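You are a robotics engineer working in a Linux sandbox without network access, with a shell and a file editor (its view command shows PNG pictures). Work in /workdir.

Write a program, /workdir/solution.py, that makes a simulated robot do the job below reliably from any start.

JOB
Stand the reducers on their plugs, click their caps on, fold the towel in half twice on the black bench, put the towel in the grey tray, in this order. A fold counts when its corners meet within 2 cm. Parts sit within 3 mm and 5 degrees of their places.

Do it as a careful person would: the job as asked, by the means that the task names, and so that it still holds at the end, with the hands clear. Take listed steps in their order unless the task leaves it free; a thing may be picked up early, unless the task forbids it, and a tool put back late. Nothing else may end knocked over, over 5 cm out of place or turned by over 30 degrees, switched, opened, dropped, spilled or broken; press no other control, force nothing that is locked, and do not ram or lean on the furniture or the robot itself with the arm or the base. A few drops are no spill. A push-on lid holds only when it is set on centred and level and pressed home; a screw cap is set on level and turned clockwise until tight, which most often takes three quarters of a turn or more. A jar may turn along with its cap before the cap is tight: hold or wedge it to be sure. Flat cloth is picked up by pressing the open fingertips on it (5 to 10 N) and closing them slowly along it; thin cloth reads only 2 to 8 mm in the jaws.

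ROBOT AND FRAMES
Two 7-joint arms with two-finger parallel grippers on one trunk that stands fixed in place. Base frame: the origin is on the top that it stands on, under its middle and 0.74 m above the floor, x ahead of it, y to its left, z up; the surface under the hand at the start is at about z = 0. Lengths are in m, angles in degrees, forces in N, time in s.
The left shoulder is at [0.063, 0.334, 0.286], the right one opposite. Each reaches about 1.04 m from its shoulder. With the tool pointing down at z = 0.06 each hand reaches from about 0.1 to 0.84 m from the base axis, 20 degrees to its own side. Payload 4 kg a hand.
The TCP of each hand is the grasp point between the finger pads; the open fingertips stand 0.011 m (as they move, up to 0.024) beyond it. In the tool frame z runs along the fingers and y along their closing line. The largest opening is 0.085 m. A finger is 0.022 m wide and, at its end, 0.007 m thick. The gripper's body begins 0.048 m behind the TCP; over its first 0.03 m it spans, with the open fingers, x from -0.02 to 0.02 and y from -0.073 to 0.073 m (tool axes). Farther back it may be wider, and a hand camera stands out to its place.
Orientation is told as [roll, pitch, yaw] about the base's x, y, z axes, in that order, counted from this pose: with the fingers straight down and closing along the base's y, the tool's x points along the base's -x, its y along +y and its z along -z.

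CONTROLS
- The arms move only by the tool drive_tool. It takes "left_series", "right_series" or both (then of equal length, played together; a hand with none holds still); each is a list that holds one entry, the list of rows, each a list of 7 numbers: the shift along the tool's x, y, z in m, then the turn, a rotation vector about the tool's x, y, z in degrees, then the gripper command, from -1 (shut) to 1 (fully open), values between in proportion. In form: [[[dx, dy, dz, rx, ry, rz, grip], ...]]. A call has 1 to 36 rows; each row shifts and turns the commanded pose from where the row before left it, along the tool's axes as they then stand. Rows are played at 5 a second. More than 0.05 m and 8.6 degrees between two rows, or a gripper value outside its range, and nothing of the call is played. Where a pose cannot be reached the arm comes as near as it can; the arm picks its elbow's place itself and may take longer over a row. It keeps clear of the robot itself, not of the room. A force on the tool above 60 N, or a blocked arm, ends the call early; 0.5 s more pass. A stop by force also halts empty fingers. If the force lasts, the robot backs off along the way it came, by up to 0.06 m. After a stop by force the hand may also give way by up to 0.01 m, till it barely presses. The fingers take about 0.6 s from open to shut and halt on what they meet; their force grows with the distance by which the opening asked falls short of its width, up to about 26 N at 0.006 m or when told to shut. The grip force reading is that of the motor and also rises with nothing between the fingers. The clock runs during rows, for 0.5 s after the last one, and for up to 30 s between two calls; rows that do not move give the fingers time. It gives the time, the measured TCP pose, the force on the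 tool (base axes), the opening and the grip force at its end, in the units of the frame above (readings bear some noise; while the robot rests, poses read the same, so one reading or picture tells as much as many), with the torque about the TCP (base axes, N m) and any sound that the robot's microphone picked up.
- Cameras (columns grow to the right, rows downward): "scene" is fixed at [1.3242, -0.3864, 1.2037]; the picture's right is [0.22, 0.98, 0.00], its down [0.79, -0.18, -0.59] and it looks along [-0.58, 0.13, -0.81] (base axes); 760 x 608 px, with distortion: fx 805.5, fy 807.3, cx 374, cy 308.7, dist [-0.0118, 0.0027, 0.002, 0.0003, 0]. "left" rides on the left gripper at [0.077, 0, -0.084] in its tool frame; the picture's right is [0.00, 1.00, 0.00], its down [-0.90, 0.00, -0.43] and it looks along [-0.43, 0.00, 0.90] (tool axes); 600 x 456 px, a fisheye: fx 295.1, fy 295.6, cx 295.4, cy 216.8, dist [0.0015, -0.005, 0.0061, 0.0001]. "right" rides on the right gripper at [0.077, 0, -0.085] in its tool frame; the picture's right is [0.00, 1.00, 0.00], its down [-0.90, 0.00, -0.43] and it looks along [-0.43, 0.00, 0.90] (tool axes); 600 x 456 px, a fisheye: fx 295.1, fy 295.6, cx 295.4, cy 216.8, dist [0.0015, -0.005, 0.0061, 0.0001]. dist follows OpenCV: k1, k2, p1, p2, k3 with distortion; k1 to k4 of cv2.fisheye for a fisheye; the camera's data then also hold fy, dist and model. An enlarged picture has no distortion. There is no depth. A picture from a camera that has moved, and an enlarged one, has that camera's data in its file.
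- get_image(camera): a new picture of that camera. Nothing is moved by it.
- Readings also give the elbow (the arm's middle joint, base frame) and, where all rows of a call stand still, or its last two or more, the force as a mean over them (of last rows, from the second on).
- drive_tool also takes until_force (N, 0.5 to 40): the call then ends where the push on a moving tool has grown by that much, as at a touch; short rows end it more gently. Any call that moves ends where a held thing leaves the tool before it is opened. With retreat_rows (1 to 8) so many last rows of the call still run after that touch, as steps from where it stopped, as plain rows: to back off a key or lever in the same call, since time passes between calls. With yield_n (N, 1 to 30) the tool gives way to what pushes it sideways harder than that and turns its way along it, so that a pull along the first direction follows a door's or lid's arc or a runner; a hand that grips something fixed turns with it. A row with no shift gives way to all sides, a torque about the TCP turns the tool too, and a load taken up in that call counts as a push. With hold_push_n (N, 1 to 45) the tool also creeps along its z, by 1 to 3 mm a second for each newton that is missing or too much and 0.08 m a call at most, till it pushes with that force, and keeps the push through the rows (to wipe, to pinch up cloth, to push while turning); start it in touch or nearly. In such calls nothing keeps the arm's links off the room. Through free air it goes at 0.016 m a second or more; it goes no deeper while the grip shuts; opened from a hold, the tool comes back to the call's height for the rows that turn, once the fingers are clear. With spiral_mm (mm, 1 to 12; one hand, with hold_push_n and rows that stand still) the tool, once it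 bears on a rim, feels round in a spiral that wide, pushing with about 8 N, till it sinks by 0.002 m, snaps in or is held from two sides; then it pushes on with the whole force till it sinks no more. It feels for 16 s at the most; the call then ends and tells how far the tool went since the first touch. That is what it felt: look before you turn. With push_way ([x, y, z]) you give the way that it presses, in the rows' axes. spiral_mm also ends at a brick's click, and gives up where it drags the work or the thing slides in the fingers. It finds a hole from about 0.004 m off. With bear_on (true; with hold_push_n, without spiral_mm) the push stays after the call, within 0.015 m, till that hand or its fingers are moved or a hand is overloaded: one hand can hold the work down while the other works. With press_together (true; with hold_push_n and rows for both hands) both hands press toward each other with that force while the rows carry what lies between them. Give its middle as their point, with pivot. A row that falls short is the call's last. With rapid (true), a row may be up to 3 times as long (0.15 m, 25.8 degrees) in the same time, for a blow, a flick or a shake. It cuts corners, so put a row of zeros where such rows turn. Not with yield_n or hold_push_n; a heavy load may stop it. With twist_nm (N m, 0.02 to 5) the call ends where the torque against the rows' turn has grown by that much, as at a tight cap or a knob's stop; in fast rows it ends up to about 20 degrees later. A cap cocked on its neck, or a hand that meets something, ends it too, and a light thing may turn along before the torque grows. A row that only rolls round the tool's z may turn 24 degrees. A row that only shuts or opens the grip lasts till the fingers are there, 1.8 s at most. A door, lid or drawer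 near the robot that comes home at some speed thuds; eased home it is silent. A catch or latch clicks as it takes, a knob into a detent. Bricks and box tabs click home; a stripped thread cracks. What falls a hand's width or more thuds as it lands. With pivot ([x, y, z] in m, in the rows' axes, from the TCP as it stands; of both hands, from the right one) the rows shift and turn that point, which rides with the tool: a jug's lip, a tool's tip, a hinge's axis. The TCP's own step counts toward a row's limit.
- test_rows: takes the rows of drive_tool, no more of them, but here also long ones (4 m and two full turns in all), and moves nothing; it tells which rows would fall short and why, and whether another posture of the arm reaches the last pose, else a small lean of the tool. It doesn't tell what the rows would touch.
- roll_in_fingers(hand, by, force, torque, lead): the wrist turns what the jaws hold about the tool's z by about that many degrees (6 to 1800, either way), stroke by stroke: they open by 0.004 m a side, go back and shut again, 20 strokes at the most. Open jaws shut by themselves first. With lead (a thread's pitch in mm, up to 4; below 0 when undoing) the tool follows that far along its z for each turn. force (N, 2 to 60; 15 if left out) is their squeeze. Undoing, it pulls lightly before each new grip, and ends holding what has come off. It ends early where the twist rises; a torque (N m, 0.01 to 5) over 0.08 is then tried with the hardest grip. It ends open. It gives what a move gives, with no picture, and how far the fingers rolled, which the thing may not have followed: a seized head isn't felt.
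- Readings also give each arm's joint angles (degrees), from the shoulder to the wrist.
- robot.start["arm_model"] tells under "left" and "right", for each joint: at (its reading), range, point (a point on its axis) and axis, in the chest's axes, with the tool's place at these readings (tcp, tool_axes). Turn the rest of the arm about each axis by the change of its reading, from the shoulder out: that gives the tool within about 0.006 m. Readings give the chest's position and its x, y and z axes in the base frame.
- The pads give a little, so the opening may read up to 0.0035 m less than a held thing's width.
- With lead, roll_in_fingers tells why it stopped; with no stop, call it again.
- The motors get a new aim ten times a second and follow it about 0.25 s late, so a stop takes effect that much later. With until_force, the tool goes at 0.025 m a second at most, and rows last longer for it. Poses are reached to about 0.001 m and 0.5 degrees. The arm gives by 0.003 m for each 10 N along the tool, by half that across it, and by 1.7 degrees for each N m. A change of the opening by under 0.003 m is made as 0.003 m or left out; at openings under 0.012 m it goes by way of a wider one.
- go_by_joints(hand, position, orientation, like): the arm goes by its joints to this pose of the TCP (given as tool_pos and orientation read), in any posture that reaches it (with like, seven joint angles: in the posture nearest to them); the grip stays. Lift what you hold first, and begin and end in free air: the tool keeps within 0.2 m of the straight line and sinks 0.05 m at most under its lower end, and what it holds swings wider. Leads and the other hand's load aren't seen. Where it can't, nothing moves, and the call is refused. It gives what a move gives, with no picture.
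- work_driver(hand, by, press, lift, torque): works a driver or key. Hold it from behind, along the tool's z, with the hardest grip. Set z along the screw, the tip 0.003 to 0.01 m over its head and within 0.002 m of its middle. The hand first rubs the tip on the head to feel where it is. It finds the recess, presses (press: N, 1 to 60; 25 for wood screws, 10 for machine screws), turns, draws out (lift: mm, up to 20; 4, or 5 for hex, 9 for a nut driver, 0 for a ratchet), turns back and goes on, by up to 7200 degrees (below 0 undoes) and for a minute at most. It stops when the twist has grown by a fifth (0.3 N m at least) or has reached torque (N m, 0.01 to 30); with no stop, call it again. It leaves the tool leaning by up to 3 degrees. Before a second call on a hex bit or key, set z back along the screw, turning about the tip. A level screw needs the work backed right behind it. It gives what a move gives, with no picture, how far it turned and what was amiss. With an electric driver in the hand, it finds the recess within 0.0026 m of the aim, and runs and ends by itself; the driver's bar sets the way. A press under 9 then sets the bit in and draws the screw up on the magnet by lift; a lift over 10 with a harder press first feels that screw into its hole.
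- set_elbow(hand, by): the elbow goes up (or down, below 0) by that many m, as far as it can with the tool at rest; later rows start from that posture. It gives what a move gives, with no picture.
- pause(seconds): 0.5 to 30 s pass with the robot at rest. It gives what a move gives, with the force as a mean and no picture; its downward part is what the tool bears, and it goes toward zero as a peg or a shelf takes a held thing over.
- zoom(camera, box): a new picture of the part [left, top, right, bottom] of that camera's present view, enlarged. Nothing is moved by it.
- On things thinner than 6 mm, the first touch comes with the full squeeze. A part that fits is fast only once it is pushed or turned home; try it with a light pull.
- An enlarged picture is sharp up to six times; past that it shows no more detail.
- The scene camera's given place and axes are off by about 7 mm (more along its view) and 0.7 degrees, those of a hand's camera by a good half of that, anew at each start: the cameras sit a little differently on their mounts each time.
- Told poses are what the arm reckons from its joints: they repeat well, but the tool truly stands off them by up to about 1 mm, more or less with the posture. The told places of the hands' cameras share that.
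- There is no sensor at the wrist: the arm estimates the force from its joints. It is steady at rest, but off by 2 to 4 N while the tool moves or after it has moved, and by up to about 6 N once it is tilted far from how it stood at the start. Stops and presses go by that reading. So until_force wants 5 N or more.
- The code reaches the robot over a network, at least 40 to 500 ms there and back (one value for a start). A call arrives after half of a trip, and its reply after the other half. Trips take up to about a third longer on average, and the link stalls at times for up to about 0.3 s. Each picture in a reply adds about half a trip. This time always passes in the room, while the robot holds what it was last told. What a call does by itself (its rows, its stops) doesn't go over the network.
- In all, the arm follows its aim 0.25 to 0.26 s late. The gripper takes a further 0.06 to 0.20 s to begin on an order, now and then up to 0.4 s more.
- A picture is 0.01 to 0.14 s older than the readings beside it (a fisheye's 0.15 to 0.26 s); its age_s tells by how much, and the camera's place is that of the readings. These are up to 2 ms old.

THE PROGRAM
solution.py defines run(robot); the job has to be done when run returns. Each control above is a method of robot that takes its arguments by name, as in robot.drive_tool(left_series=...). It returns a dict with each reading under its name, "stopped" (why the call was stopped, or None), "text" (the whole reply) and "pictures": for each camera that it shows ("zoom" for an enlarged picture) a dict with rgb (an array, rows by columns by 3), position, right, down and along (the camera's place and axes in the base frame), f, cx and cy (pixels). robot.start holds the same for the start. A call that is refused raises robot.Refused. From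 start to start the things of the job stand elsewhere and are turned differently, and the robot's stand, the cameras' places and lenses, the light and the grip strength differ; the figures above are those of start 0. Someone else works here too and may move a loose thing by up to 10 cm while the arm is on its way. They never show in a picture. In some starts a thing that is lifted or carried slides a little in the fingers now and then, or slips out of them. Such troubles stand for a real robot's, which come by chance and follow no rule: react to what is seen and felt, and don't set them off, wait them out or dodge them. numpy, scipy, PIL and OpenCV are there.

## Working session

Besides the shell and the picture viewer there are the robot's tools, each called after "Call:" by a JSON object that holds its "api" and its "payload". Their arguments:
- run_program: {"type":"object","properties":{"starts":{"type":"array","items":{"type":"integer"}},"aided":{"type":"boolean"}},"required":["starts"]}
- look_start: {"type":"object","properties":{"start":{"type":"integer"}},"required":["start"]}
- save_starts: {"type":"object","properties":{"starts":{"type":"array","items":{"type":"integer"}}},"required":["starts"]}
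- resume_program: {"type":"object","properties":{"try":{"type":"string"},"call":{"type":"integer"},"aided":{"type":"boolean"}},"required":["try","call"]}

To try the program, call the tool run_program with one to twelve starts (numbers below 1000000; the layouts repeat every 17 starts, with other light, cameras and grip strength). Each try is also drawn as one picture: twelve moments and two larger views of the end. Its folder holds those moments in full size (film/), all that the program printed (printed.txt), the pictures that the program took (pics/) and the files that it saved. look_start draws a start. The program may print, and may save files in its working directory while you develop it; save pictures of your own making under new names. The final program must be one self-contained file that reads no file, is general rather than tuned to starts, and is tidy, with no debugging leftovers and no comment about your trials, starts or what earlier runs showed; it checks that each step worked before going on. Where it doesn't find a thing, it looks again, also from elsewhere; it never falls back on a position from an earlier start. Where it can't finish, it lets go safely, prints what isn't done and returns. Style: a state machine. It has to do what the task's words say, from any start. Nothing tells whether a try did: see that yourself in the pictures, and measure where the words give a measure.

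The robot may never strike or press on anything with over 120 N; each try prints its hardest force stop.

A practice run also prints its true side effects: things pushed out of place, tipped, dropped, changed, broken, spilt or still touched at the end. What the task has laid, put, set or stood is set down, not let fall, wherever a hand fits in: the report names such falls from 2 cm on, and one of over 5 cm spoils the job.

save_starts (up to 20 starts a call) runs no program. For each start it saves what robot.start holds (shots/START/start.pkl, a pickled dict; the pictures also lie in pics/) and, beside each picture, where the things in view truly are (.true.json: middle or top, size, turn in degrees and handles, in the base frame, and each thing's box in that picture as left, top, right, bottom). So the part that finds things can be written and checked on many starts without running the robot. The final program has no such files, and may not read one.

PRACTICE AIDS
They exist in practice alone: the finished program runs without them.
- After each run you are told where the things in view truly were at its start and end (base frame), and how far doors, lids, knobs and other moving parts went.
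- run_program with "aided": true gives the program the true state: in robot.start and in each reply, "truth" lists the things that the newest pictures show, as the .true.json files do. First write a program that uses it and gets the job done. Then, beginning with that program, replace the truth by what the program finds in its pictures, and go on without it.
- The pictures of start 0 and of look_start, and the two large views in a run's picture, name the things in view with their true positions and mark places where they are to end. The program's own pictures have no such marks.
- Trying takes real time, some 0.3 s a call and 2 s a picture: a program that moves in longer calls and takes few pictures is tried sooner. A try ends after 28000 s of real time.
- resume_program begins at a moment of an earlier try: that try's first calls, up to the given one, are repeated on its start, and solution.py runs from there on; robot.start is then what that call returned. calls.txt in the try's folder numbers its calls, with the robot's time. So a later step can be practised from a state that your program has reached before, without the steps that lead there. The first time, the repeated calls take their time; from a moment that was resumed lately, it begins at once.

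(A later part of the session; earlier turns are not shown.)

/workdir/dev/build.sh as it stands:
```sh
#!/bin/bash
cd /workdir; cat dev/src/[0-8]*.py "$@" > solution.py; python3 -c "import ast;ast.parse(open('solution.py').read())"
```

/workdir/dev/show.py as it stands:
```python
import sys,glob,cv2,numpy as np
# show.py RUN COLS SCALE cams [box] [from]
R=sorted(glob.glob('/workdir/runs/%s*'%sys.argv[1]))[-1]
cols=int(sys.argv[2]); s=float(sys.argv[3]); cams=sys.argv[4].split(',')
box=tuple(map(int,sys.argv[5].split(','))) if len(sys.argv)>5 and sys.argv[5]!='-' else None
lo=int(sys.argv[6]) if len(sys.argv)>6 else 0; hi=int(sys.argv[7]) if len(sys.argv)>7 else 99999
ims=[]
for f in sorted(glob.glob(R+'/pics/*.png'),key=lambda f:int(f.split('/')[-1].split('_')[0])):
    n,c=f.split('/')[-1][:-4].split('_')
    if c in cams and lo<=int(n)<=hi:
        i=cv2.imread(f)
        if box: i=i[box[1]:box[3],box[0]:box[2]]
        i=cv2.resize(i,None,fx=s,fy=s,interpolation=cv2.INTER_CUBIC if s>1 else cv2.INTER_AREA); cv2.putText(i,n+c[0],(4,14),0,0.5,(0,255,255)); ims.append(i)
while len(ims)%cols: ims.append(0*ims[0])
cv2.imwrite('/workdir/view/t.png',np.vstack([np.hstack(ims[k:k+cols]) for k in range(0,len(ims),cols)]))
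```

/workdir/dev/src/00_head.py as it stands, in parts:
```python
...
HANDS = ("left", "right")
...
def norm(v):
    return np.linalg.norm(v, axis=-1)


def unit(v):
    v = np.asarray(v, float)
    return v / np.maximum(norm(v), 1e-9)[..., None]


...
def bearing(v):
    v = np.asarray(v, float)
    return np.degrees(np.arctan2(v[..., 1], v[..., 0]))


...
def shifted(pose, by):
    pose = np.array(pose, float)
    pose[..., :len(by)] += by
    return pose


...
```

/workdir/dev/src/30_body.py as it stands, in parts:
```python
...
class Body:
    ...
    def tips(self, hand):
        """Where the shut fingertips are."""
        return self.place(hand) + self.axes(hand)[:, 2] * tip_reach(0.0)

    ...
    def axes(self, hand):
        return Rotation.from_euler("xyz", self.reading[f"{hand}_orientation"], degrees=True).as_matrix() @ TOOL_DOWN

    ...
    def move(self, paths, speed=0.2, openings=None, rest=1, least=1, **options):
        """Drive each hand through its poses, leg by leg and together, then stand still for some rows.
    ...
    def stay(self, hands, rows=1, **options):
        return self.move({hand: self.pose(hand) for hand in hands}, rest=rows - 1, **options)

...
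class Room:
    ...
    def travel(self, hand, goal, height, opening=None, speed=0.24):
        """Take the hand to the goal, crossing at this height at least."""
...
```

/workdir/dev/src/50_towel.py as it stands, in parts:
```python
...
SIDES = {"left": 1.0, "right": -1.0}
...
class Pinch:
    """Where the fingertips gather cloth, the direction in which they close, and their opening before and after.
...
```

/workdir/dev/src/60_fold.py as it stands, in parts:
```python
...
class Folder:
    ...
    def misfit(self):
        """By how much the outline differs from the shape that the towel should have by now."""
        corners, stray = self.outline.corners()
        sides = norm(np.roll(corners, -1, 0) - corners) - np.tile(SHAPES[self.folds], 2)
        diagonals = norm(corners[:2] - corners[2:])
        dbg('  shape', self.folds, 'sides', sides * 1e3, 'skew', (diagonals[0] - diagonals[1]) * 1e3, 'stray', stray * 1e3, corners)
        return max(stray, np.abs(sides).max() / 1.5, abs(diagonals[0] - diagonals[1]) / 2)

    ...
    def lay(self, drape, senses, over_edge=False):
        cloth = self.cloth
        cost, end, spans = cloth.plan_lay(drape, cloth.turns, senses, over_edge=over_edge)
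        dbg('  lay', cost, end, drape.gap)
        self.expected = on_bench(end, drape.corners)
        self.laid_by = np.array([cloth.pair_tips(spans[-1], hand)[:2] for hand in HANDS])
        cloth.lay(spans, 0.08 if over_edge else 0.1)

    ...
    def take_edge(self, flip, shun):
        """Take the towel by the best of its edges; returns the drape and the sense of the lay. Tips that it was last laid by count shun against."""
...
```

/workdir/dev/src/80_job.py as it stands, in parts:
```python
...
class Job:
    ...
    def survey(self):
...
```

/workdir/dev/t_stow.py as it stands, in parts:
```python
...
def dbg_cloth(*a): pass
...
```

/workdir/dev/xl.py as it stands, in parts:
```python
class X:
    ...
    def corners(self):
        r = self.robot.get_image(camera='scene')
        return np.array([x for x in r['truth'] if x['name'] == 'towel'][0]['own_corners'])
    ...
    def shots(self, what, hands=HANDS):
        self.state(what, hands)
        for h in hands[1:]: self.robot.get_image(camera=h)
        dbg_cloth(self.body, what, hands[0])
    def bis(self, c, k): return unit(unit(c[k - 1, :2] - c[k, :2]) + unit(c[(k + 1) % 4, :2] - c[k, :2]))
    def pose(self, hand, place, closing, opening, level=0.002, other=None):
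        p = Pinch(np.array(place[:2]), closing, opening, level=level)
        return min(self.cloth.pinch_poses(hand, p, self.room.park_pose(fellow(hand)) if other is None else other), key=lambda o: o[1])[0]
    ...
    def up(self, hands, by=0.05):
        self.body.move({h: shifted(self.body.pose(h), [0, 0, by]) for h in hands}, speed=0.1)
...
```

```bash
cd /workdir; R=$(ls -d runs/* | tail -1); cat $R/dbg.txt $R/printed.txt | grep -v "carried\|pressed \|\[pinch\]\|\[hang" | cut -c1-200; python3 dev/show.py ${R#runs/} 8 0.8 right,left 150,130,450,400
```

```text
layout 0
    [survey] [[0.432 0.144 0.001] [0.626 -0.064 0.007] [0.357 -0.320 0.021] [0.180 -0.133 0.023]] sides [0.284 0.372 0.257 0.375] diag [0.470 0.452] open 0.990 top 0.023
  outline 1 area 1.009 hidden 0 [[[0.433 0.141] 1.1] [[0.356 -0.325] 1.7] [[0.627 -0.061] 2.3] [[0.171 -0.140] 3.8]]
swept r [0.358 -0.321 0.006] [0.800 2.7 0.300] 0.000 None
    [swept] [[0.432 0.144 0.001] [0.626 -0.064 0.007] [0.356 -0.334 0.008] [0.180 -0.133 0.023]] sides [0.284 0.382 0.268 0.375] diag [0.484 0.452] open 0.990 top 0.023
    [pressed] [[0.432 0.144 0.001] [0.626 -0.064 0.007] [0.356 -0.335 0.001] [0.180 -0.133 0.023]] sides [0.284 0.383 0.269 0.375] diag [0.485 0.452] open 1.0 top 0.023
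up r [0.358 -0.320 0.049] [0.700 0.900 0.100] 0.000 None
    [up] [[0.432 0.144 0.001] [0.626 -0.064 0.007] [0.356 -0.332 0.012] [0.180 -0.133 0.023]] sides [0.284 0.380 0.266 0.375] diag [0.482 0.452] open 0.990 top 0.023
swept r [0.170 -0.127 0.007] [1.1 0.900 -0.800] 0.000 None
    [swept] [[0.432 0.144 0.001] [0.626 -0.064 0.007] [0.356 -0.332 0.012] [0.158 -0.134 0.011]] sides [0.284 0.380 0.280 0.390] diag [0.482 0.473] open 1.0 top 0.013
    [pressed] [[0.432 0.144 0.001] [0.626 -0.064 0.007] [0.356 -0.332 0.012] [0.157 -0.135 0.005]] sides [0.284 0.380 0.280 0.392] diag [0.482 0.474] open 1.0 top 0.013
up r [0.170 -0.128 0.050] [0.200 1.5 0.500] 0.000 None
    [up] [[0.432 0.144 0.001] [0.626 -0.064 0.007] [0.356 -0.332 0.012] [0.164 -0.135 0.017]] sides [0.284 0.380 0.275 0.387] diag [0.482 0.468] open 1.0 top 0.017
    [survey] [[0.432 0.144 0.001] [0.626 -0.064 0.007] [0.356 -0.332 0.012] [0.164 -0.135 0.017]] sides [0.284 0.380 0.275 0.387] diag [0.482 0.468] open 1.0 top 0.017
  outline 2 area 1.016 hidden 0 [[[0.353 -0.335] 0.896] [[0.435 0.141] 0.940] [[0.154 -0.133] 1.6] [[0.627 -0.061] 2.4]]
  shape 0 sides [1.1 2.7 -0.092 0.199] skew 1.9 stray 9.9 [[0.357 -0.340] [0.640 -0.065] [0.433 0.147] [0.153 -0.129]]
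  edge [0.435 0.141] [0.154 -0.133] 0.392 doubt 2.8 strain 7.2 lay 3.6 1.0
  edge [0.435 0.141] [0.154 -0.133] 0.392 doubt 2.8 strain 9.0 lay 3.9 1.0
  edge [0.154 -0.133] [0.353 -0.335] 0.283 doubt 3.5 strain 1.8 lay 2.7 1.0
  edge [0.627 -0.061] [0.435 0.141] 0.278 doubt 4.5 strain 0.717 lay 2.5 -1.0
  unmoved? left 1.8 17.8 38
  unmoved? right 0.015 25.1 46
  pinched [left right] [1.5 1.5]
  lay 2.7 [0.280 -0.216 225.1] 0.247
    [laid] [[0.447 0.148 0.001] [0.643 -0.062 0.008] [0.379 -0.302 0.017] [0.192 -0.129 0.028]] sides [0.287 0.357 0.255 0.377] diag [0.455 0.456] open 0.970 top 0.028
laid l [0.192 -0.130 0.008] [0.800 4.1 0.100] 1.5 r [0.368 -0.301 0.005] [0.900 0.600 0.500] 1.5 None
    [laid] [[0.447 0.148 0.001] [0.643 -0.062 0.008] [0.379 -0.302 0.017] [0.192 -0.129 0.028]] sides [0.287 0.357 0.255 0.377] diag [0.455 0.456] open 0.970 top 0.028
bear l [0.192 -0.130 0.002] [-0.200 3.1 1.7] 1.5 r [0.369 -0.301 0.002] [0.800 0.400 5.2] 1.5 None
    [bear] [[0.447 0.148 0.001] [0.643 -0.062 0.008] [0.379 -0.302 0.014] [0.192 -0.129 0.023]] sides [0.287 0.357 0.255 0.377] diag [0.455 0.456] open 0.970 top 0.023
opened l [0.180 -0.131 0.001] [1.1 1.1 2.2] 30.0 r [0.367 -0.313 0.001] [0.600 1.6 3.9] 30.0 None
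    [opened] [[0.447 0.147 0.001] [0.643 -0.062 0.008] [0.378 -0.312 0.011] [0.191 -0.130 0.022]] sides [0.287 0.364 0.261 0.378] diag [0.464 0.457] open 0.970 top 0.022
up l [0.179 -0.131 0.050] [0.300 1.2 0.100] 30.0 r [0.366 -0.313 0.051] [1.1 1.1 0.900] 29.7 None
    [up] [[0.447 0.147 0.001] [0.643 -0.062 0.008] [0.372 -0.328 0.012] [0.187 -0.128 0.022]] sides [0.287 0.380 0.273 0.379] diag [0.481 0.461] open 1.0 top 0.022
    [survey] [[0.447 0.147 0.001] [0.643 -0.062 0.008] [0.372 -0.328 0.012] [0.187 -0.128 0.022]] sides [0.287 0.380 0.273 0.379] diag [0.481 0.461] open 1.0 top 0.022
  outline 3 area 1.012 hidden 0 [[[0.371 -0.330] 0.515] [[0.449 0.146] 0.782] [[0.645 -0.060] 1.5] [[0.177 -0.130] 2.1]]
  shape 0 sides [0.601 3.8 2.6 -2.4] skew -1.8 stray 8.8 [[0.368 -0.334] [0.654 -0.063] [0.448 0.151] [0.165 -0.125]]
  edge [0.645 -0.060] [0.449 0.146] 0.284 doubt 3.0 strain 0.731 lay 2.5 -1.0
  edge [0.645 -0.060] [0.449 0.146] 0.284 doubt 3.0 strain 1.7 lay 2.6 -1.0
  unmoved? left -0.063 21.5 44
  unmoved? right 0.127 22.9 40
  pinched [left right] [2.4 2.1]
  lay 2.5 [0.545 0.029 45.1] 0.247
    [laid] [[0.456 0.114 0.006] [0.631 -0.062 0.018] [0.371 -0.333 0.008] [0.190 -0.120 0.022]] sides [0.248 0.376 0.280 0.355] diag [0.455 0.445] open 0.980 top 0.022
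laid l [0.459 0.114 0.007] [0.000 1.5 1.1] 2.1 r [0.631 -0.059 0.006] [0.800 0.000 0.500] 2.1 None
    [laid] [[0.455 0.114 0.006] [0.631 -0.062 0.018] [0.371 -0.333 0.008] [0.190 -0.120 0.022]] sides [0.249 0.376 0.280 0.354] diag [0.455 0.445] open 0.980 top 0.022
bear l [0.458 0.114 0.004] [-0.300 1.8 0.800] 2.1 r [0.632 -0.059 0.002] [0.200 0.700 2.6] 2.1 None
    [bear] [[0.455 0.114 0.003] [0.632 -0.062 0.013] [0.371 -0.333 0.008] [0.190 -0.120 0.022]] sides [0.250 0.376 0.280 0.354] diag [0.455 0.446] open 0.990 top 0.022
opened l [0.458 0.117 0.001] [0.200 2.0 4.9] 30.3 r [0.635 -0.058 0.001] [-1.4 0.700 4.7] 30.9 None
    [opened] [[0.453 0.126 0.003] [0.638 -0.060 0.006] [0.371 -0.333 0.008] [0.190 -0.120 0.022]] sides [0.262 0.382 0.280 0.361] diag [0.466 0.452] open 0.980 top 0.022
up l [0.458 0.117 0.049] [-0.100 1.4 -1.0] 30.3 r [0.634 -0.058 0.049] [0.400 0.900 -0.500] 30.3 None
    [up] [[0.452 0.140 0.007] [0.646 -0.063 0.011] [0.371 -0.333 0.008] [0.190 -0.120 0.022]] sides [0.281 0.385 0.280 0.369] diag [0.480 0.460] open 1.0 top 0.022
    [survey] [[0.452 0.140 0.007] [0.646 -0.063 0.011] [0.371 -0.333 0.008] [0.190 -0.120 0.022]] sides [0.281 0.385 0.280 0.369] diag [0.480 0.460] open 1.0 top 0.022
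  outline 4 area 1.014 hidden 0 [[[0.370 -0.334] 0.483] [[0.455 0.142] 0.752] [[0.650 -0.060] 1.5] [[0.178 -0.121] 1.7]]
  shape 0 sides [3.6 -5.7 -3.9 3.3] skew -4.3 stray 6.5 [[0.369 -0.336] [0.657 -0.063] [0.457 0.143] [0.168 -0.118]]
```

View /workdir/view/t.png

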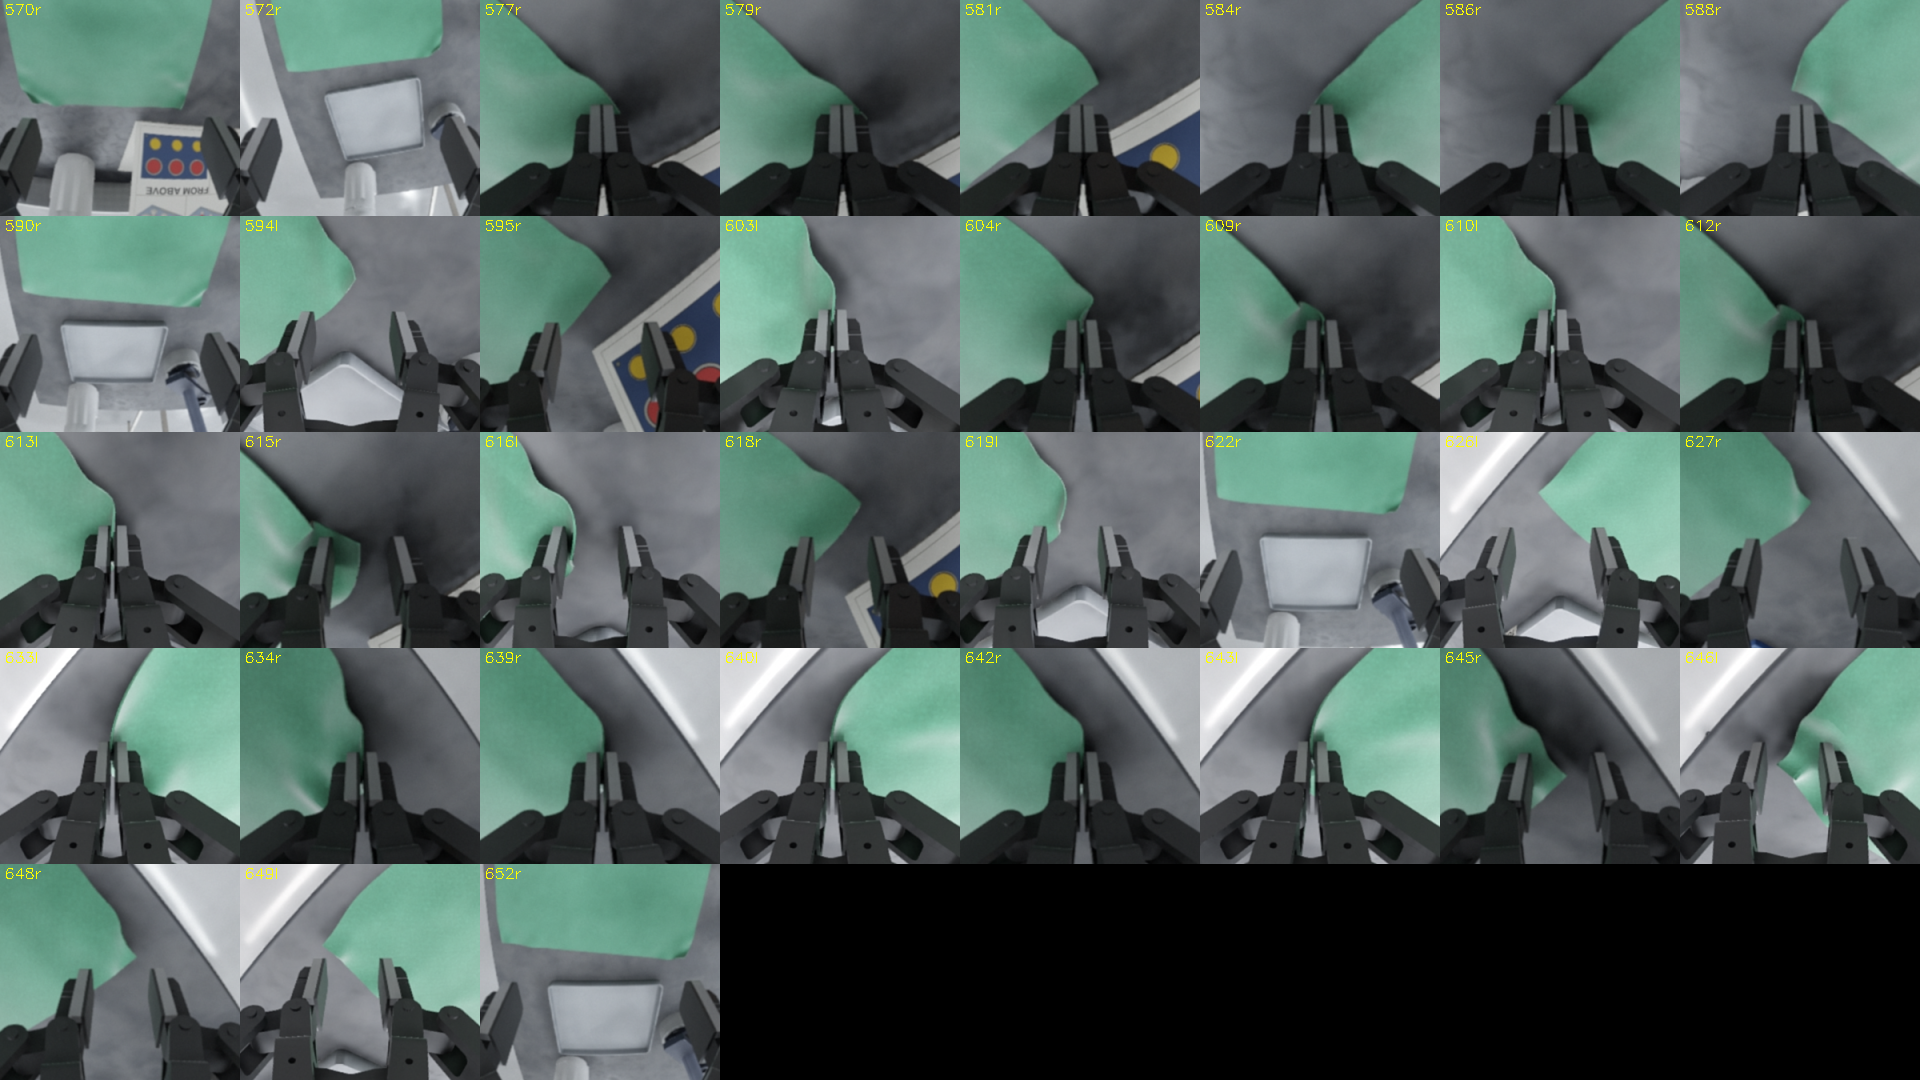

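```bash
cd /workdir; cat > dev/x4.py <<'EOF'

def run(robot):
    x = X(robot); b, room, f, cloth = x.body, x.room, x.f, x.cloth
    def smooth(h, corner, inward, z=0.004):
        start = x.pose(h, corner + 0.06 * inward, bearing(inward), 0.0, level=z)
        room.travel(h, shifted(start, [0, 0, 0.03]), 0.06, 0.0)
        b.move({h: [start, shifted(start, -0.046 * inward)]}, speed=0.05)
    def press(h, force, rows):
        b.move({h: shifted(b.pose(h), [0, 0, 0.004 - b.tips(h)[2]])}, speed=0.05)
        b.stay([h], rows, hold_push_n=force); dbg_cloth(b, 'pressed %s %s' % (force, rows), h)
        x.up([h], 0.03); dbg_cloth(b, 'up', h)
    f.survey()
    c = f.outline.corners()[0]; t = x.corners()
    for k, tests in ((2, ((8, 4), (8, 4), (8, 36), (25, 8))), (3, ((25, 8), (25, 8), (8, 36), (8, 4)))):
        j = norm(c - t[k, :2]).argmin()
        smooth('right', c[j], x.bis(c, j))
        for force, rows in tests: press('right', force, rows)
    f.survey(); f.misfit()
EOF
./dev/build.sh dev/h0.py dev/xl.py dev/x4.py
```

```text
(no output)
```

Call:
{"api": "resume_program", "payload": {"try": "054_start0", "call": 509, "aided": true}}

```text
start 0: the program ran to its end; ended at 924 s after 54 calls; force stops 0; side effects: none; picture: runs/057_start0/film.png
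truly, at the start (base frame, m): large reducer middle [0.805, -0.401, 0.023], turned -83.0 degrees; large reducer middle [0.718, -0.228, 0.023], turned -55.0 degrees; large reducer middle [0.387, -0.254, 0.023], turned -158.0 degrees; small reducer middle [0.684, -0.306, 0.02], turned 96.0 degrees; small reducer middle [0.812, -0.285, 0.02], turned -21.0 degrees; small reducer middle [0.52, 0.029, 0.02], turned -91.0 degrees; red dust cap middle [0.512, -0.146, 0.006], turned -63.0 degrees; red dust cap middle [0.616, -0.102, 0.006], turned 61.0 degrees; red dust cap middle [0.555, -0.222, 0.006], turned 106.0 degrees; yellow dust cap middle [0.495, -0.305, 0.006], turned 42.0 degrees; yellow dust cap middle [0.421, 0.016, 0.006], turned 32.0 degrees; yellow dust cap middle [0.446, 0.079, 0.006], turned 170.0 degrees; towel middle [0.345, -0.087, 0.021], its own corners [[0.435, -0.16, 0.01], [0.35, -0.189, 0.001], [0.306, -0.098, 0.023], [0.37, 0.016, 0.001]], 27% lying open; black bench top [0.341, -0.225, 0.0], turned 135.0 degrees; towel tray top [0.153, 0.121, 0.004], turned 139.0 degrees; fittings leaflet middle [0.32, -0.529, 0.133], turned 127.0 degrees
truly, at the end (base frame, m): large reducer middle [0.647, -0.485, 0.035], turned -92.0 degrees; large reducer middle [0.541, -0.379, 0.035], turned -62.0 degrees; large reducer middle [0.594, -0.432, 0.035], turned -153.0 degrees; small reducer middle [0.591, -0.328, 0.032], turned 94.0 degrees; small reducer middle [0.697, -0.435, 0.032], turned -20.0 degrees; small reducer middle [0.644, -0.382, 0.032], turned -94.0 degrees; red dust cap middle [0.594, -0.432, 0.054], turned -67.0 degrees; red dust cap middle [0.647, -0.485, 0.054], turned 61.0 degrees; red dust cap middle [0.541, -0.379, 0.054], turned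 122.0 degrees; yellow dust cap middle [0.591, -0.328, 0.049], turned 90.0 degrees; yellow dust cap middle [0.697, -0.435, 0.049], turned 25.0 degrees; yellow dust cap middle [0.644, -0.382, 0.049], turned 135.0 degrees; towel middle [0.393, -0.096, 0.001], its own corners [[0.432, 0.144, 0.001], [0.626, -0.064, 0.007], [0.355, -0.333, 0.011], [0.162, -0.135, 0.014]], 100% lying open; black bench top [0.341, -0.225, 0.0], turned 135.0 degrees; towel tray top [0.153, 0.121, 0.004], turned 139.0 degrees
```

```bash
cd /workdir; R=$(ls -d runs/* | tail -1); cat $R/dbg.txt $R/printed.txt | cut -c1-200
```

```text
layout 0
    [survey] [[0.432 0.144 0.001] [0.626 -0.064 0.007] [0.357 -0.320 0.021] [0.180 -0.133 0.023]] sides [0.284 0.372 0.257 0.375] diag [0.470 0.452] open 0.990 top 0.023
  outline 1 area 1.009 hidden 0 [[[0.433 0.142] 0.849] [[0.355 -0.324] 1.8] [[0.628 -0.061] 2.1] [[0.172 -0.140] 3.7]]
    [pressed 8 4] [[0.432 0.144 0.001] [0.626 -0.064 0.007] [0.356 -0.335 0.001] [0.180 -0.133 0.023]] sides [0.284 0.383 0.269 0.375] diag [0.485 0.452] open 1.0 top 0.023
    [up] [[0.432 0.144 0.001] [0.626 -0.064 0.007] [0.356 -0.332 0.012] [0.180 -0.133 0.023]] sides [0.284 0.380 0.266 0.375] diag [0.482 0.452] open 0.990 top 0.023
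    [pressed 8 4] [[0.432 0.144 0.001] [0.626 -0.064 0.007] [0.356 -0.336 0.001] [0.180 -0.133 0.023]] sides [0.284 0.383 0.270 0.375] diag [0.486 0.452] open 1.0 top 0.023
    [up] [[0.432 0.144 0.001] [0.626 -0.064 0.007] [0.356 -0.333 0.011] [0.180 -0.133 0.023]] sides [0.284 0.381 0.267 0.375] diag [0.483 0.452] open 1.0 top 0.023
    [pressed 8 36] [[0.432 0.144 0.001] [0.626 -0.064 0.007] [0.356 -0.336 0.001] [0.180 -0.133 0.023]] sides [0.284 0.383 0.270 0.375] diag [0.486 0.452] open 1.0 top 0.023
    [up] [[0.432 0.144 0.001] [0.626 -0.064 0.007] [0.356 -0.333 0.011] [0.180 -0.133 0.023]] sides [0.284 0.381 0.267 0.375] diag [0.483 0.452] open 0.990 top 0.023
    [pressed 25 8] [[0.432 0.144 0.001] [0.626 -0.064 0.007] [0.356 -0.335 0.001] [0.180 -0.133 0.023]] sides [0.284 0.383 0.269 0.375] diag [0.485 0.452] open 1.0 top 0.023
    [up] [[0.432 0.144 0.001] [0.626 -0.064 0.007] [0.355 -0.333 0.011] [0.180 -0.133 0.023]] sides [0.284 0.382 0.266 0.375] diag [0.483 0.452] open 1.0 top 0.023
    [pressed 25 8] [[0.432 0.144 0.001] [0.626 -0.064 0.007] [0.355 -0.333 0.011] [0.156 -0.133 0.005]] sides [0.284 0.382 0.282 0.391] diag [0.483 0.475] open 1.0 top 0.013
    [up] [[0.432 0.144 0.001] [0.626 -0.064 0.007] [0.355 -0.333 0.011] [0.164 -0.134 0.018]] sides [0.284 0.382 0.276 0.387] diag [0.483 0.467] open 1.0 top 0.018
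    [pressed 25 8] [[0.432 0.144 0.001] [0.626 -0.064 0.007] [0.355 -0.333 0.011] [0.157 -0.133 0.005]] sides [0.284 0.382 0.281 0.390] diag [0.483 0.474] open 1.0 top 0.013
    [up] [[0.432 0.144 0.001] [0.626 -0.064 0.007] [0.355 -0.333 0.011] [0.162 -0.135 0.016]] sides [0.284 0.382 0.277 0.389] diag [0.483 0.469] open 1.0 top 0.016
    [pressed 8 36] [[0.432 0.144 0.001] [0.626 -0.064 0.007] [0.355 -0.333 0.011] [0.158 -0.134 0.005]] sides [0.284 0.382 0.280 0.390] diag [0.483 0.473] open 1.0 top 0.013
    [up] [[0.432 0.144 0.001] [0.626 -0.064 0.007] [0.355 -0.333 0.011] [0.162 -0.135 0.014]] sides [0.284 0.382 0.277 0.388] diag [0.483 0.469] open 1.0 top 0.014
    [pressed 8 4] [[0.432 0.144 0.001] [0.626 -0.064 0.007] [0.355 -0.333 0.011] [0.158 -0.134 0.004]] sides [0.284 0.382 0.280 0.390] diag [0.483 0.473] open 1.0 top 0.013
    [up] [[0.432 0.144 0.001] [0.626 -0.064 0.007] [0.355 -0.333 0.011] [0.162 -0.135 0.014]] sides [0.284 0.382 0.277 0.388] diag [0.483 0.469] open 1.0 top 0.014
    [survey] [[0.432 0.144 0.001] [0.626 -0.064 0.007] [0.355 -0.333 0.011] [0.162 -0.135 0.014]] sides [0.284 0.382 0.277 0.388] diag [0.483 0.469] open 1.0 top 0.014
  outline 2 area 1.016 hidden 0 [[[0.353 -0.336] 0.830] [[0.435 0.141] 0.846] [[0.156 -0.133] 1.9] [[0.627 -0.061] 2.5]]
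  shape 0 sides [0.617 1.4 -4.3 0.028] skew 5.9 stray 9.0 [[0.357 -0.341] [0.639 -0.065] [0.433 0.146] [0.156 -0.127]]
```

```bash
cd /workdir; cat > dev/x4.py <<'EOF'

def run(robot):
    global BITE
    x = X(robot); b, room, f, cloth = x.body, x.room, x.f, x.cloth
    def smooth(h, corner, inward, z=0.004):
        start = x.pose(h, corner + 0.06 * inward, bearing(inward), 0.0, level=z)
        room.travel(h, shifted(start, [0, 0, 0.03]), 0.06, 0.0)
        b.move({h: [start, shifted(start, -0.051 * inward)]}, speed=0.05)
        b.stay([h], 4, hold_push_n=8.0)
        x.up([h], 0.05); dbg_cloth(b, 'smoothed')
    f.survey()
    c = f.outline.corners()[0]; t = x.corners()
    for k in (2, 3):
        j = norm(c - t[k, :2]).argmin()
        smooth('right', c[j], x.bis(c, j))
    f.survey(); f.misfit()
    BITE = 0.044
    W = 0.036
    Pinch.at_tip = classmethod(lambda cls, tip: cls(tip.place + (BITE - W / 2) * tip.inward, bearing(tip.inward), opening=W, gathered=0.011, level=0.006, drift=(W - 0.011) / 2))
    for k in range(2):
        drape, sense = f.take_edge(False, 1.0)
        f.lay(drape, [sense]); x.shots('laid')
        b.stay(HANDS, 4, hold_push_n=6.0); x.shots('bear')
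        line = unit((b.tips('left') - b.tips('right'))[:2])
        out = {h: unit(b.axes(h)[:2, 1] * np.sign(b.axes(h)[:2, 1] @ line * SIDES[h])) for h in HANDS}
        b.move({h: shifted(b.pose(h), out[h] * W / 2) for h in HANDS}, openings={h: W for h in HANDS}, least=5, hold_push_n=6.0, rest=0); x.shots('opened')
        x.up(HANDS); x.shots('up'); cloth.hands = []
        f.survey(); f.misfit()
EOF
./dev/build.sh dev/h0.py dev/xl.py dev/x4.py
```

```text
(no output)
```

Call:
{"api": "resume_program", "payload": {"try": "054_start0", "call": 509, "aided": true}}

```text
start 0: the program ran to its end; ended at 995 s after 93 calls; force stops 0; side effects: none; picture: runs/058_start0/film.png
truly, at the start (base frame, m): large reducer middle [0.805, -0.401, 0.023], turned -83.0 degrees; large reducer middle [0.718, -0.228, 0.023], turned -55.0 degrees; large reducer middle [0.387, -0.254, 0.023], turned -158.0 degrees; small reducer middle [0.684, -0.306, 0.02], turned 96.0 degrees; small reducer middle [0.812, -0.285, 0.02], turned -21.0 degrees; small reducer middle [0.52, 0.029, 0.02], turned -91.0 degrees; red dust cap middle [0.512, -0.146, 0.006], turned -63.0 degrees; red dust cap middle [0.616, -0.102, 0.006], turned 61.0 degrees; red dust cap middle [0.555, -0.222, 0.006], turned 106.0 degrees; yellow dust cap middle [0.495, -0.305, 0.006], turned 42.0 degrees; yellow dust cap middle [0.421, 0.016, 0.006], turned 32.0 degrees; yellow dust cap middle [0.446, 0.079, 0.006], turned 170.0 degrees; towel middle [0.345, -0.087, 0.021], its own corners [[0.435, -0.16, 0.01], [0.35, -0.189, 0.001], [0.306, -0.098, 0.023], [0.37, 0.016, 0.001]], 27% lying open; black bench top [0.341, -0.225, 0.0], turned 135.0 degrees; towel tray top [0.153,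 0.121, 0.004], turned 139.0 degrees; fittings leaflet middle [0.32, -0.529, 0.133], turned 127.0 degrees
truly, at the end (base frame, m): large reducer middle [0.647, -0.485, 0.035], turned -92.0 degrees; large reducer middle [0.541, -0.379, 0.035], turned -62.0 degrees; large reducer middle [0.594, -0.432, 0.035], turned -153.0 degrees; small reducer middle [0.591, -0.328, 0.032], turned 94.0 degrees; small reducer middle [0.697, -0.435, 0.032], turned -20.0 degrees; small reducer middle [0.644, -0.382, 0.032], turned -94.0 degrees; red dust cap middle [0.594, -0.432, 0.054], turned -67.0 degrees; red dust cap middle [0.647, -0.485, 0.054], turned 61.0 degrees; red dust cap middle [0.541, -0.379, 0.054], turned 122.0 degrees; yellow dust cap middle [0.591, -0.328, 0.049], turned 90.0 degrees; yellow dust cap middle [0.697, -0.435, 0.049], turned 25.0 degrees; yellow dust cap middle [0.644, -0.382, 0.049], turned 135.0 degrees; towel middle [0.427, -0.109, 0.002], its own corners [[0.444, 0.128, 0.011], [0.629, -0.064, 0.001], [0.403, -0.351, 0.007], [0.214, -0.153, 0.022]], 98% lying open; black bench top [0.341, -0.225, 0.0], turned 135.0 degrees; towel tray top [0.153, 0.121, 0.004], turned 139.0 degrees
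```

```bash
cd /workdir; R=$(ls -d runs/* | tail -1); cat $R/dbg.txt $R/printed.txt | grep -v "carried\|pressed \|\[pinch\]\|\[hang\|  edge" | cut -c1-200; python3 dev/show.py ${R#runs/} 8 0.8 right,left 150,130,450,400 580
```

```text
layout 0
    [survey] [[0.432 0.144 0.001] [0.626 -0.064 0.007] [0.357 -0.320 0.021] [0.180 -0.133 0.023]] sides [0.284 0.372 0.257 0.375] diag [0.470 0.452] open 0.990 top 0.023
  outline 1 area 1.009 hidden 0 [[[0.434 0.141] 1.1] [[0.356 -0.325] 1.8] [[0.627 -0.061] 2.3]]
    [smoothed] [[0.432 0.144 0.001] [0.626 -0.064 0.007] [0.356 -0.332 0.012] [0.180 -0.133 0.023]] sides [0.284 0.380 0.266 0.375] diag [0.482 0.452] open 1.0 top 0.023
    [smoothed] [[0.432 0.144 0.001] [0.626 -0.064 0.007] [0.356 -0.333 0.012] [0.162 -0.134 0.017]] sides [0.284 0.381 0.278 0.388] diag [0.483 0.469] open 1.0 top 0.017
    [survey] [[0.432 0.144 0.001] [0.626 -0.064 0.007] [0.356 -0.333 0.012] [0.162 -0.134 0.017]] sides [0.284 0.381 0.278 0.388] diag [0.483 0.469] open 1.0 top 0.017
  outline 2 area 1.017 hidden 0 [[[0.434 0.141] 0.914] [[0.353 -0.335] 1.0] [[0.152 -0.133] 1.3] [[0.626 -0.060] 2.5]]
  shape 0 sides [1.1 2.8 -0.200 1.8] skew 0.013 stray 10.1 [[0.358 -0.340] [0.640 -0.065] [0.432 0.146] [0.152 -0.129]]
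  unmoved? left 1.4 27.4 39
  unmoved? right 0.000 29.5 50
  pinched [left] [2.7 0.000]
  pinched [right] [2.4]
  lay 2.5 [0.301 -0.237 225.1] 0.231
    [laid] [[0.467 0.107 0.001] [0.651 -0.109 0.008] [0.390 -0.335 0.006] [0.220 -0.156 0.029]] sides [0.284 0.345 0.248 0.362] diag [0.449 0.434] open 0.960 top 0.029
laid l [0.220 -0.155 0.007] [1.2 2.2 -0.100] 2.7 r [0.385 -0.318 0.007] [1.3 2.1 0.700] 2.4 None
    [laid] [[0.467 0.107 0.001] [0.651 -0.109 0.008] [0.390 -0.335 0.006] [0.220 -0.156 0.029]] sides [0.284 0.345 0.248 0.362] diag [0.449 0.434] open 0.960 top 0.029
bear l [0.221 -0.155 0.002] [-0.400 2.0 5.9] 2.7 r [0.385 -0.318 0.003] [-1.0 1.7 5.0] 2.4 None
    [bear] [[0.467 0.107 0.001] [0.651 -0.109 0.008] [0.394 -0.335 0.002] [0.220 -0.157 0.023]] sides [0.284 0.342 0.250 0.362] diag [0.448 0.434] open 0.970 top 0.023
opened l [0.204 -0.157 -0.000] [1.9 2.3 5.4] 36.9 r [0.382 -0.336 0.001] [0.900 2.3 3.1] 35.7 None
    [opened] [[0.467 0.105 0.001] [0.651 -0.110 0.008] [0.385 -0.368 0.001] [0.199 -0.159 0.017]] sides [0.283 0.371 0.280 0.377] diag [0.480 0.455] open 0.990 top 0.017
up l [0.203 -0.156 0.047] [-0.100 2.4 -0.600] 36.3 r [0.381 -0.336 0.050] [1.0 0.800 0.400] 36.0 None
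    [up] [[0.467 0.105 0.001] [0.651 -0.110 0.008] [0.375 -0.369 0.004] [0.195 -0.159 0.014]] sides [0.283 0.379 0.277 0.379] diag [0.483 0.459] open 0.990 top 0.014
    [survey] [[0.467 0.105 0.001] [0.651 -0.110 0.008] [0.375 -0.369 0.004] [0.195 -0.159 0.014]] sides [0.283 0.379 0.277 0.379] diag [0.483 0.459] open 0.990 top 0.014
  outline 3 area 1.006 hidden 0 [[[0.469 0.103] 0.811] [[0.376 -0.370] 1.2] [[0.653 -0.110] 1.7] [[0.190 -0.158] 4.3]]
  shape 0 sides [-0.204 2.4 -17.7 -8.4] skew 16.9 stray 14.9 [[0.370 -0.372] [0.664 -0.112] [0.465 0.108] [0.192 -0.149]]
  unmoved? left -0.041 26.4 41
  unmoved? right -0.206 26.3 43
  pinched [left right] [1.2 2.7]
  lay 3.0 [0.534 0.018 45.1] 0.231
    [laid] [[0.435 0.113 0.001] [0.615 -0.063 0.005] [0.403 -0.353 0.007] [0.213 -0.155 0.022]] sides [0.252 0.359 0.275 0.349] diag [0.467 0.413] open 0.960 top 0.022
laid l [0.454 0.100 0.010] [-0.400 1.8 1.6] 1.2 r [0.615 -0.064 0.007] [0.000 -0.300 0.000] 2.7 None
    [laid] [[0.435 0.113 0.001] [0.615 -0.063 0.005] [0.403 -0.353 0.007] [0.213 -0.155 0.022]] sides [0.252 0.359 0.275 0.349] diag [0.467 0.413] open 0.960 top 0.022
bear l [0.453 0.100 0.003] [-0.700 2.8 1.0] 0.000 r [0.616 -0.064 0.002] [0.400 0.200 1.1] 2.7 stopped in row 4 (left hand): the held thing left the tool; the commanded pose is now the measured one
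    [bear] [[0.435 0.115 0.005] [0.616 -0.063 0.001] [0.404 -0.352 0.007] [0.213 -0.155 0.022]] sides [0.254 0.358 0.275 0.350] diag [0.468 0.414] open 0.960 top 0.022
opened l [0.455 0.117 0.001] [0.100 1.3 5.4] 36.9 r [0.634 -0.063 0.002] [0.300 0.900 -0.800] 36.0 None
    [opened] [[0.433 0.114 0.006] [0.629 -0.064 0.001] [0.403 -0.351 0.007] [0.214 -0.153 0.022]] sides [0.265 0.365 0.274 0.346] diag [0.466 0.425] open 0.980 top 0.022
up l [0.455 0.117 0.049] [0.900 2.3 0.400] 36.3 r [0.634 -0.064 0.052] [-0.200 0.500 -0.500] 36.0 None
    [up] [[0.444 0.128 0.011] [0.629 -0.064 0.001] [0.403 -0.351 0.007] [0.214 -0.153 0.022]] sides [0.267 0.365 0.274 0.363] diag [0.481 0.425] open 0.980 top 0.022
    [survey] [[0.444 0.128 0.011] [0.629 -0.064 0.001] [0.403 -0.351 0.007] [0.214 -0.153 0.022]] sides [0.267 0.365 0.274 0.363] diag [0.481 0.425] open 0.980 top 0.022
  outline 4 area 0.995 hidden 0 [[[0.405 -0.353] 0.889] [[0.445 0.131] 2.3] [[0.202 -0.155] 2.5]]
  shape 0 sides [3.8 -32.0 -11.7 0.962] skew 20.9 stray 20.2 [[0.402 -0.357] [0.650 -0.047] [0.456 0.129] [0.194 -0.148]]
```

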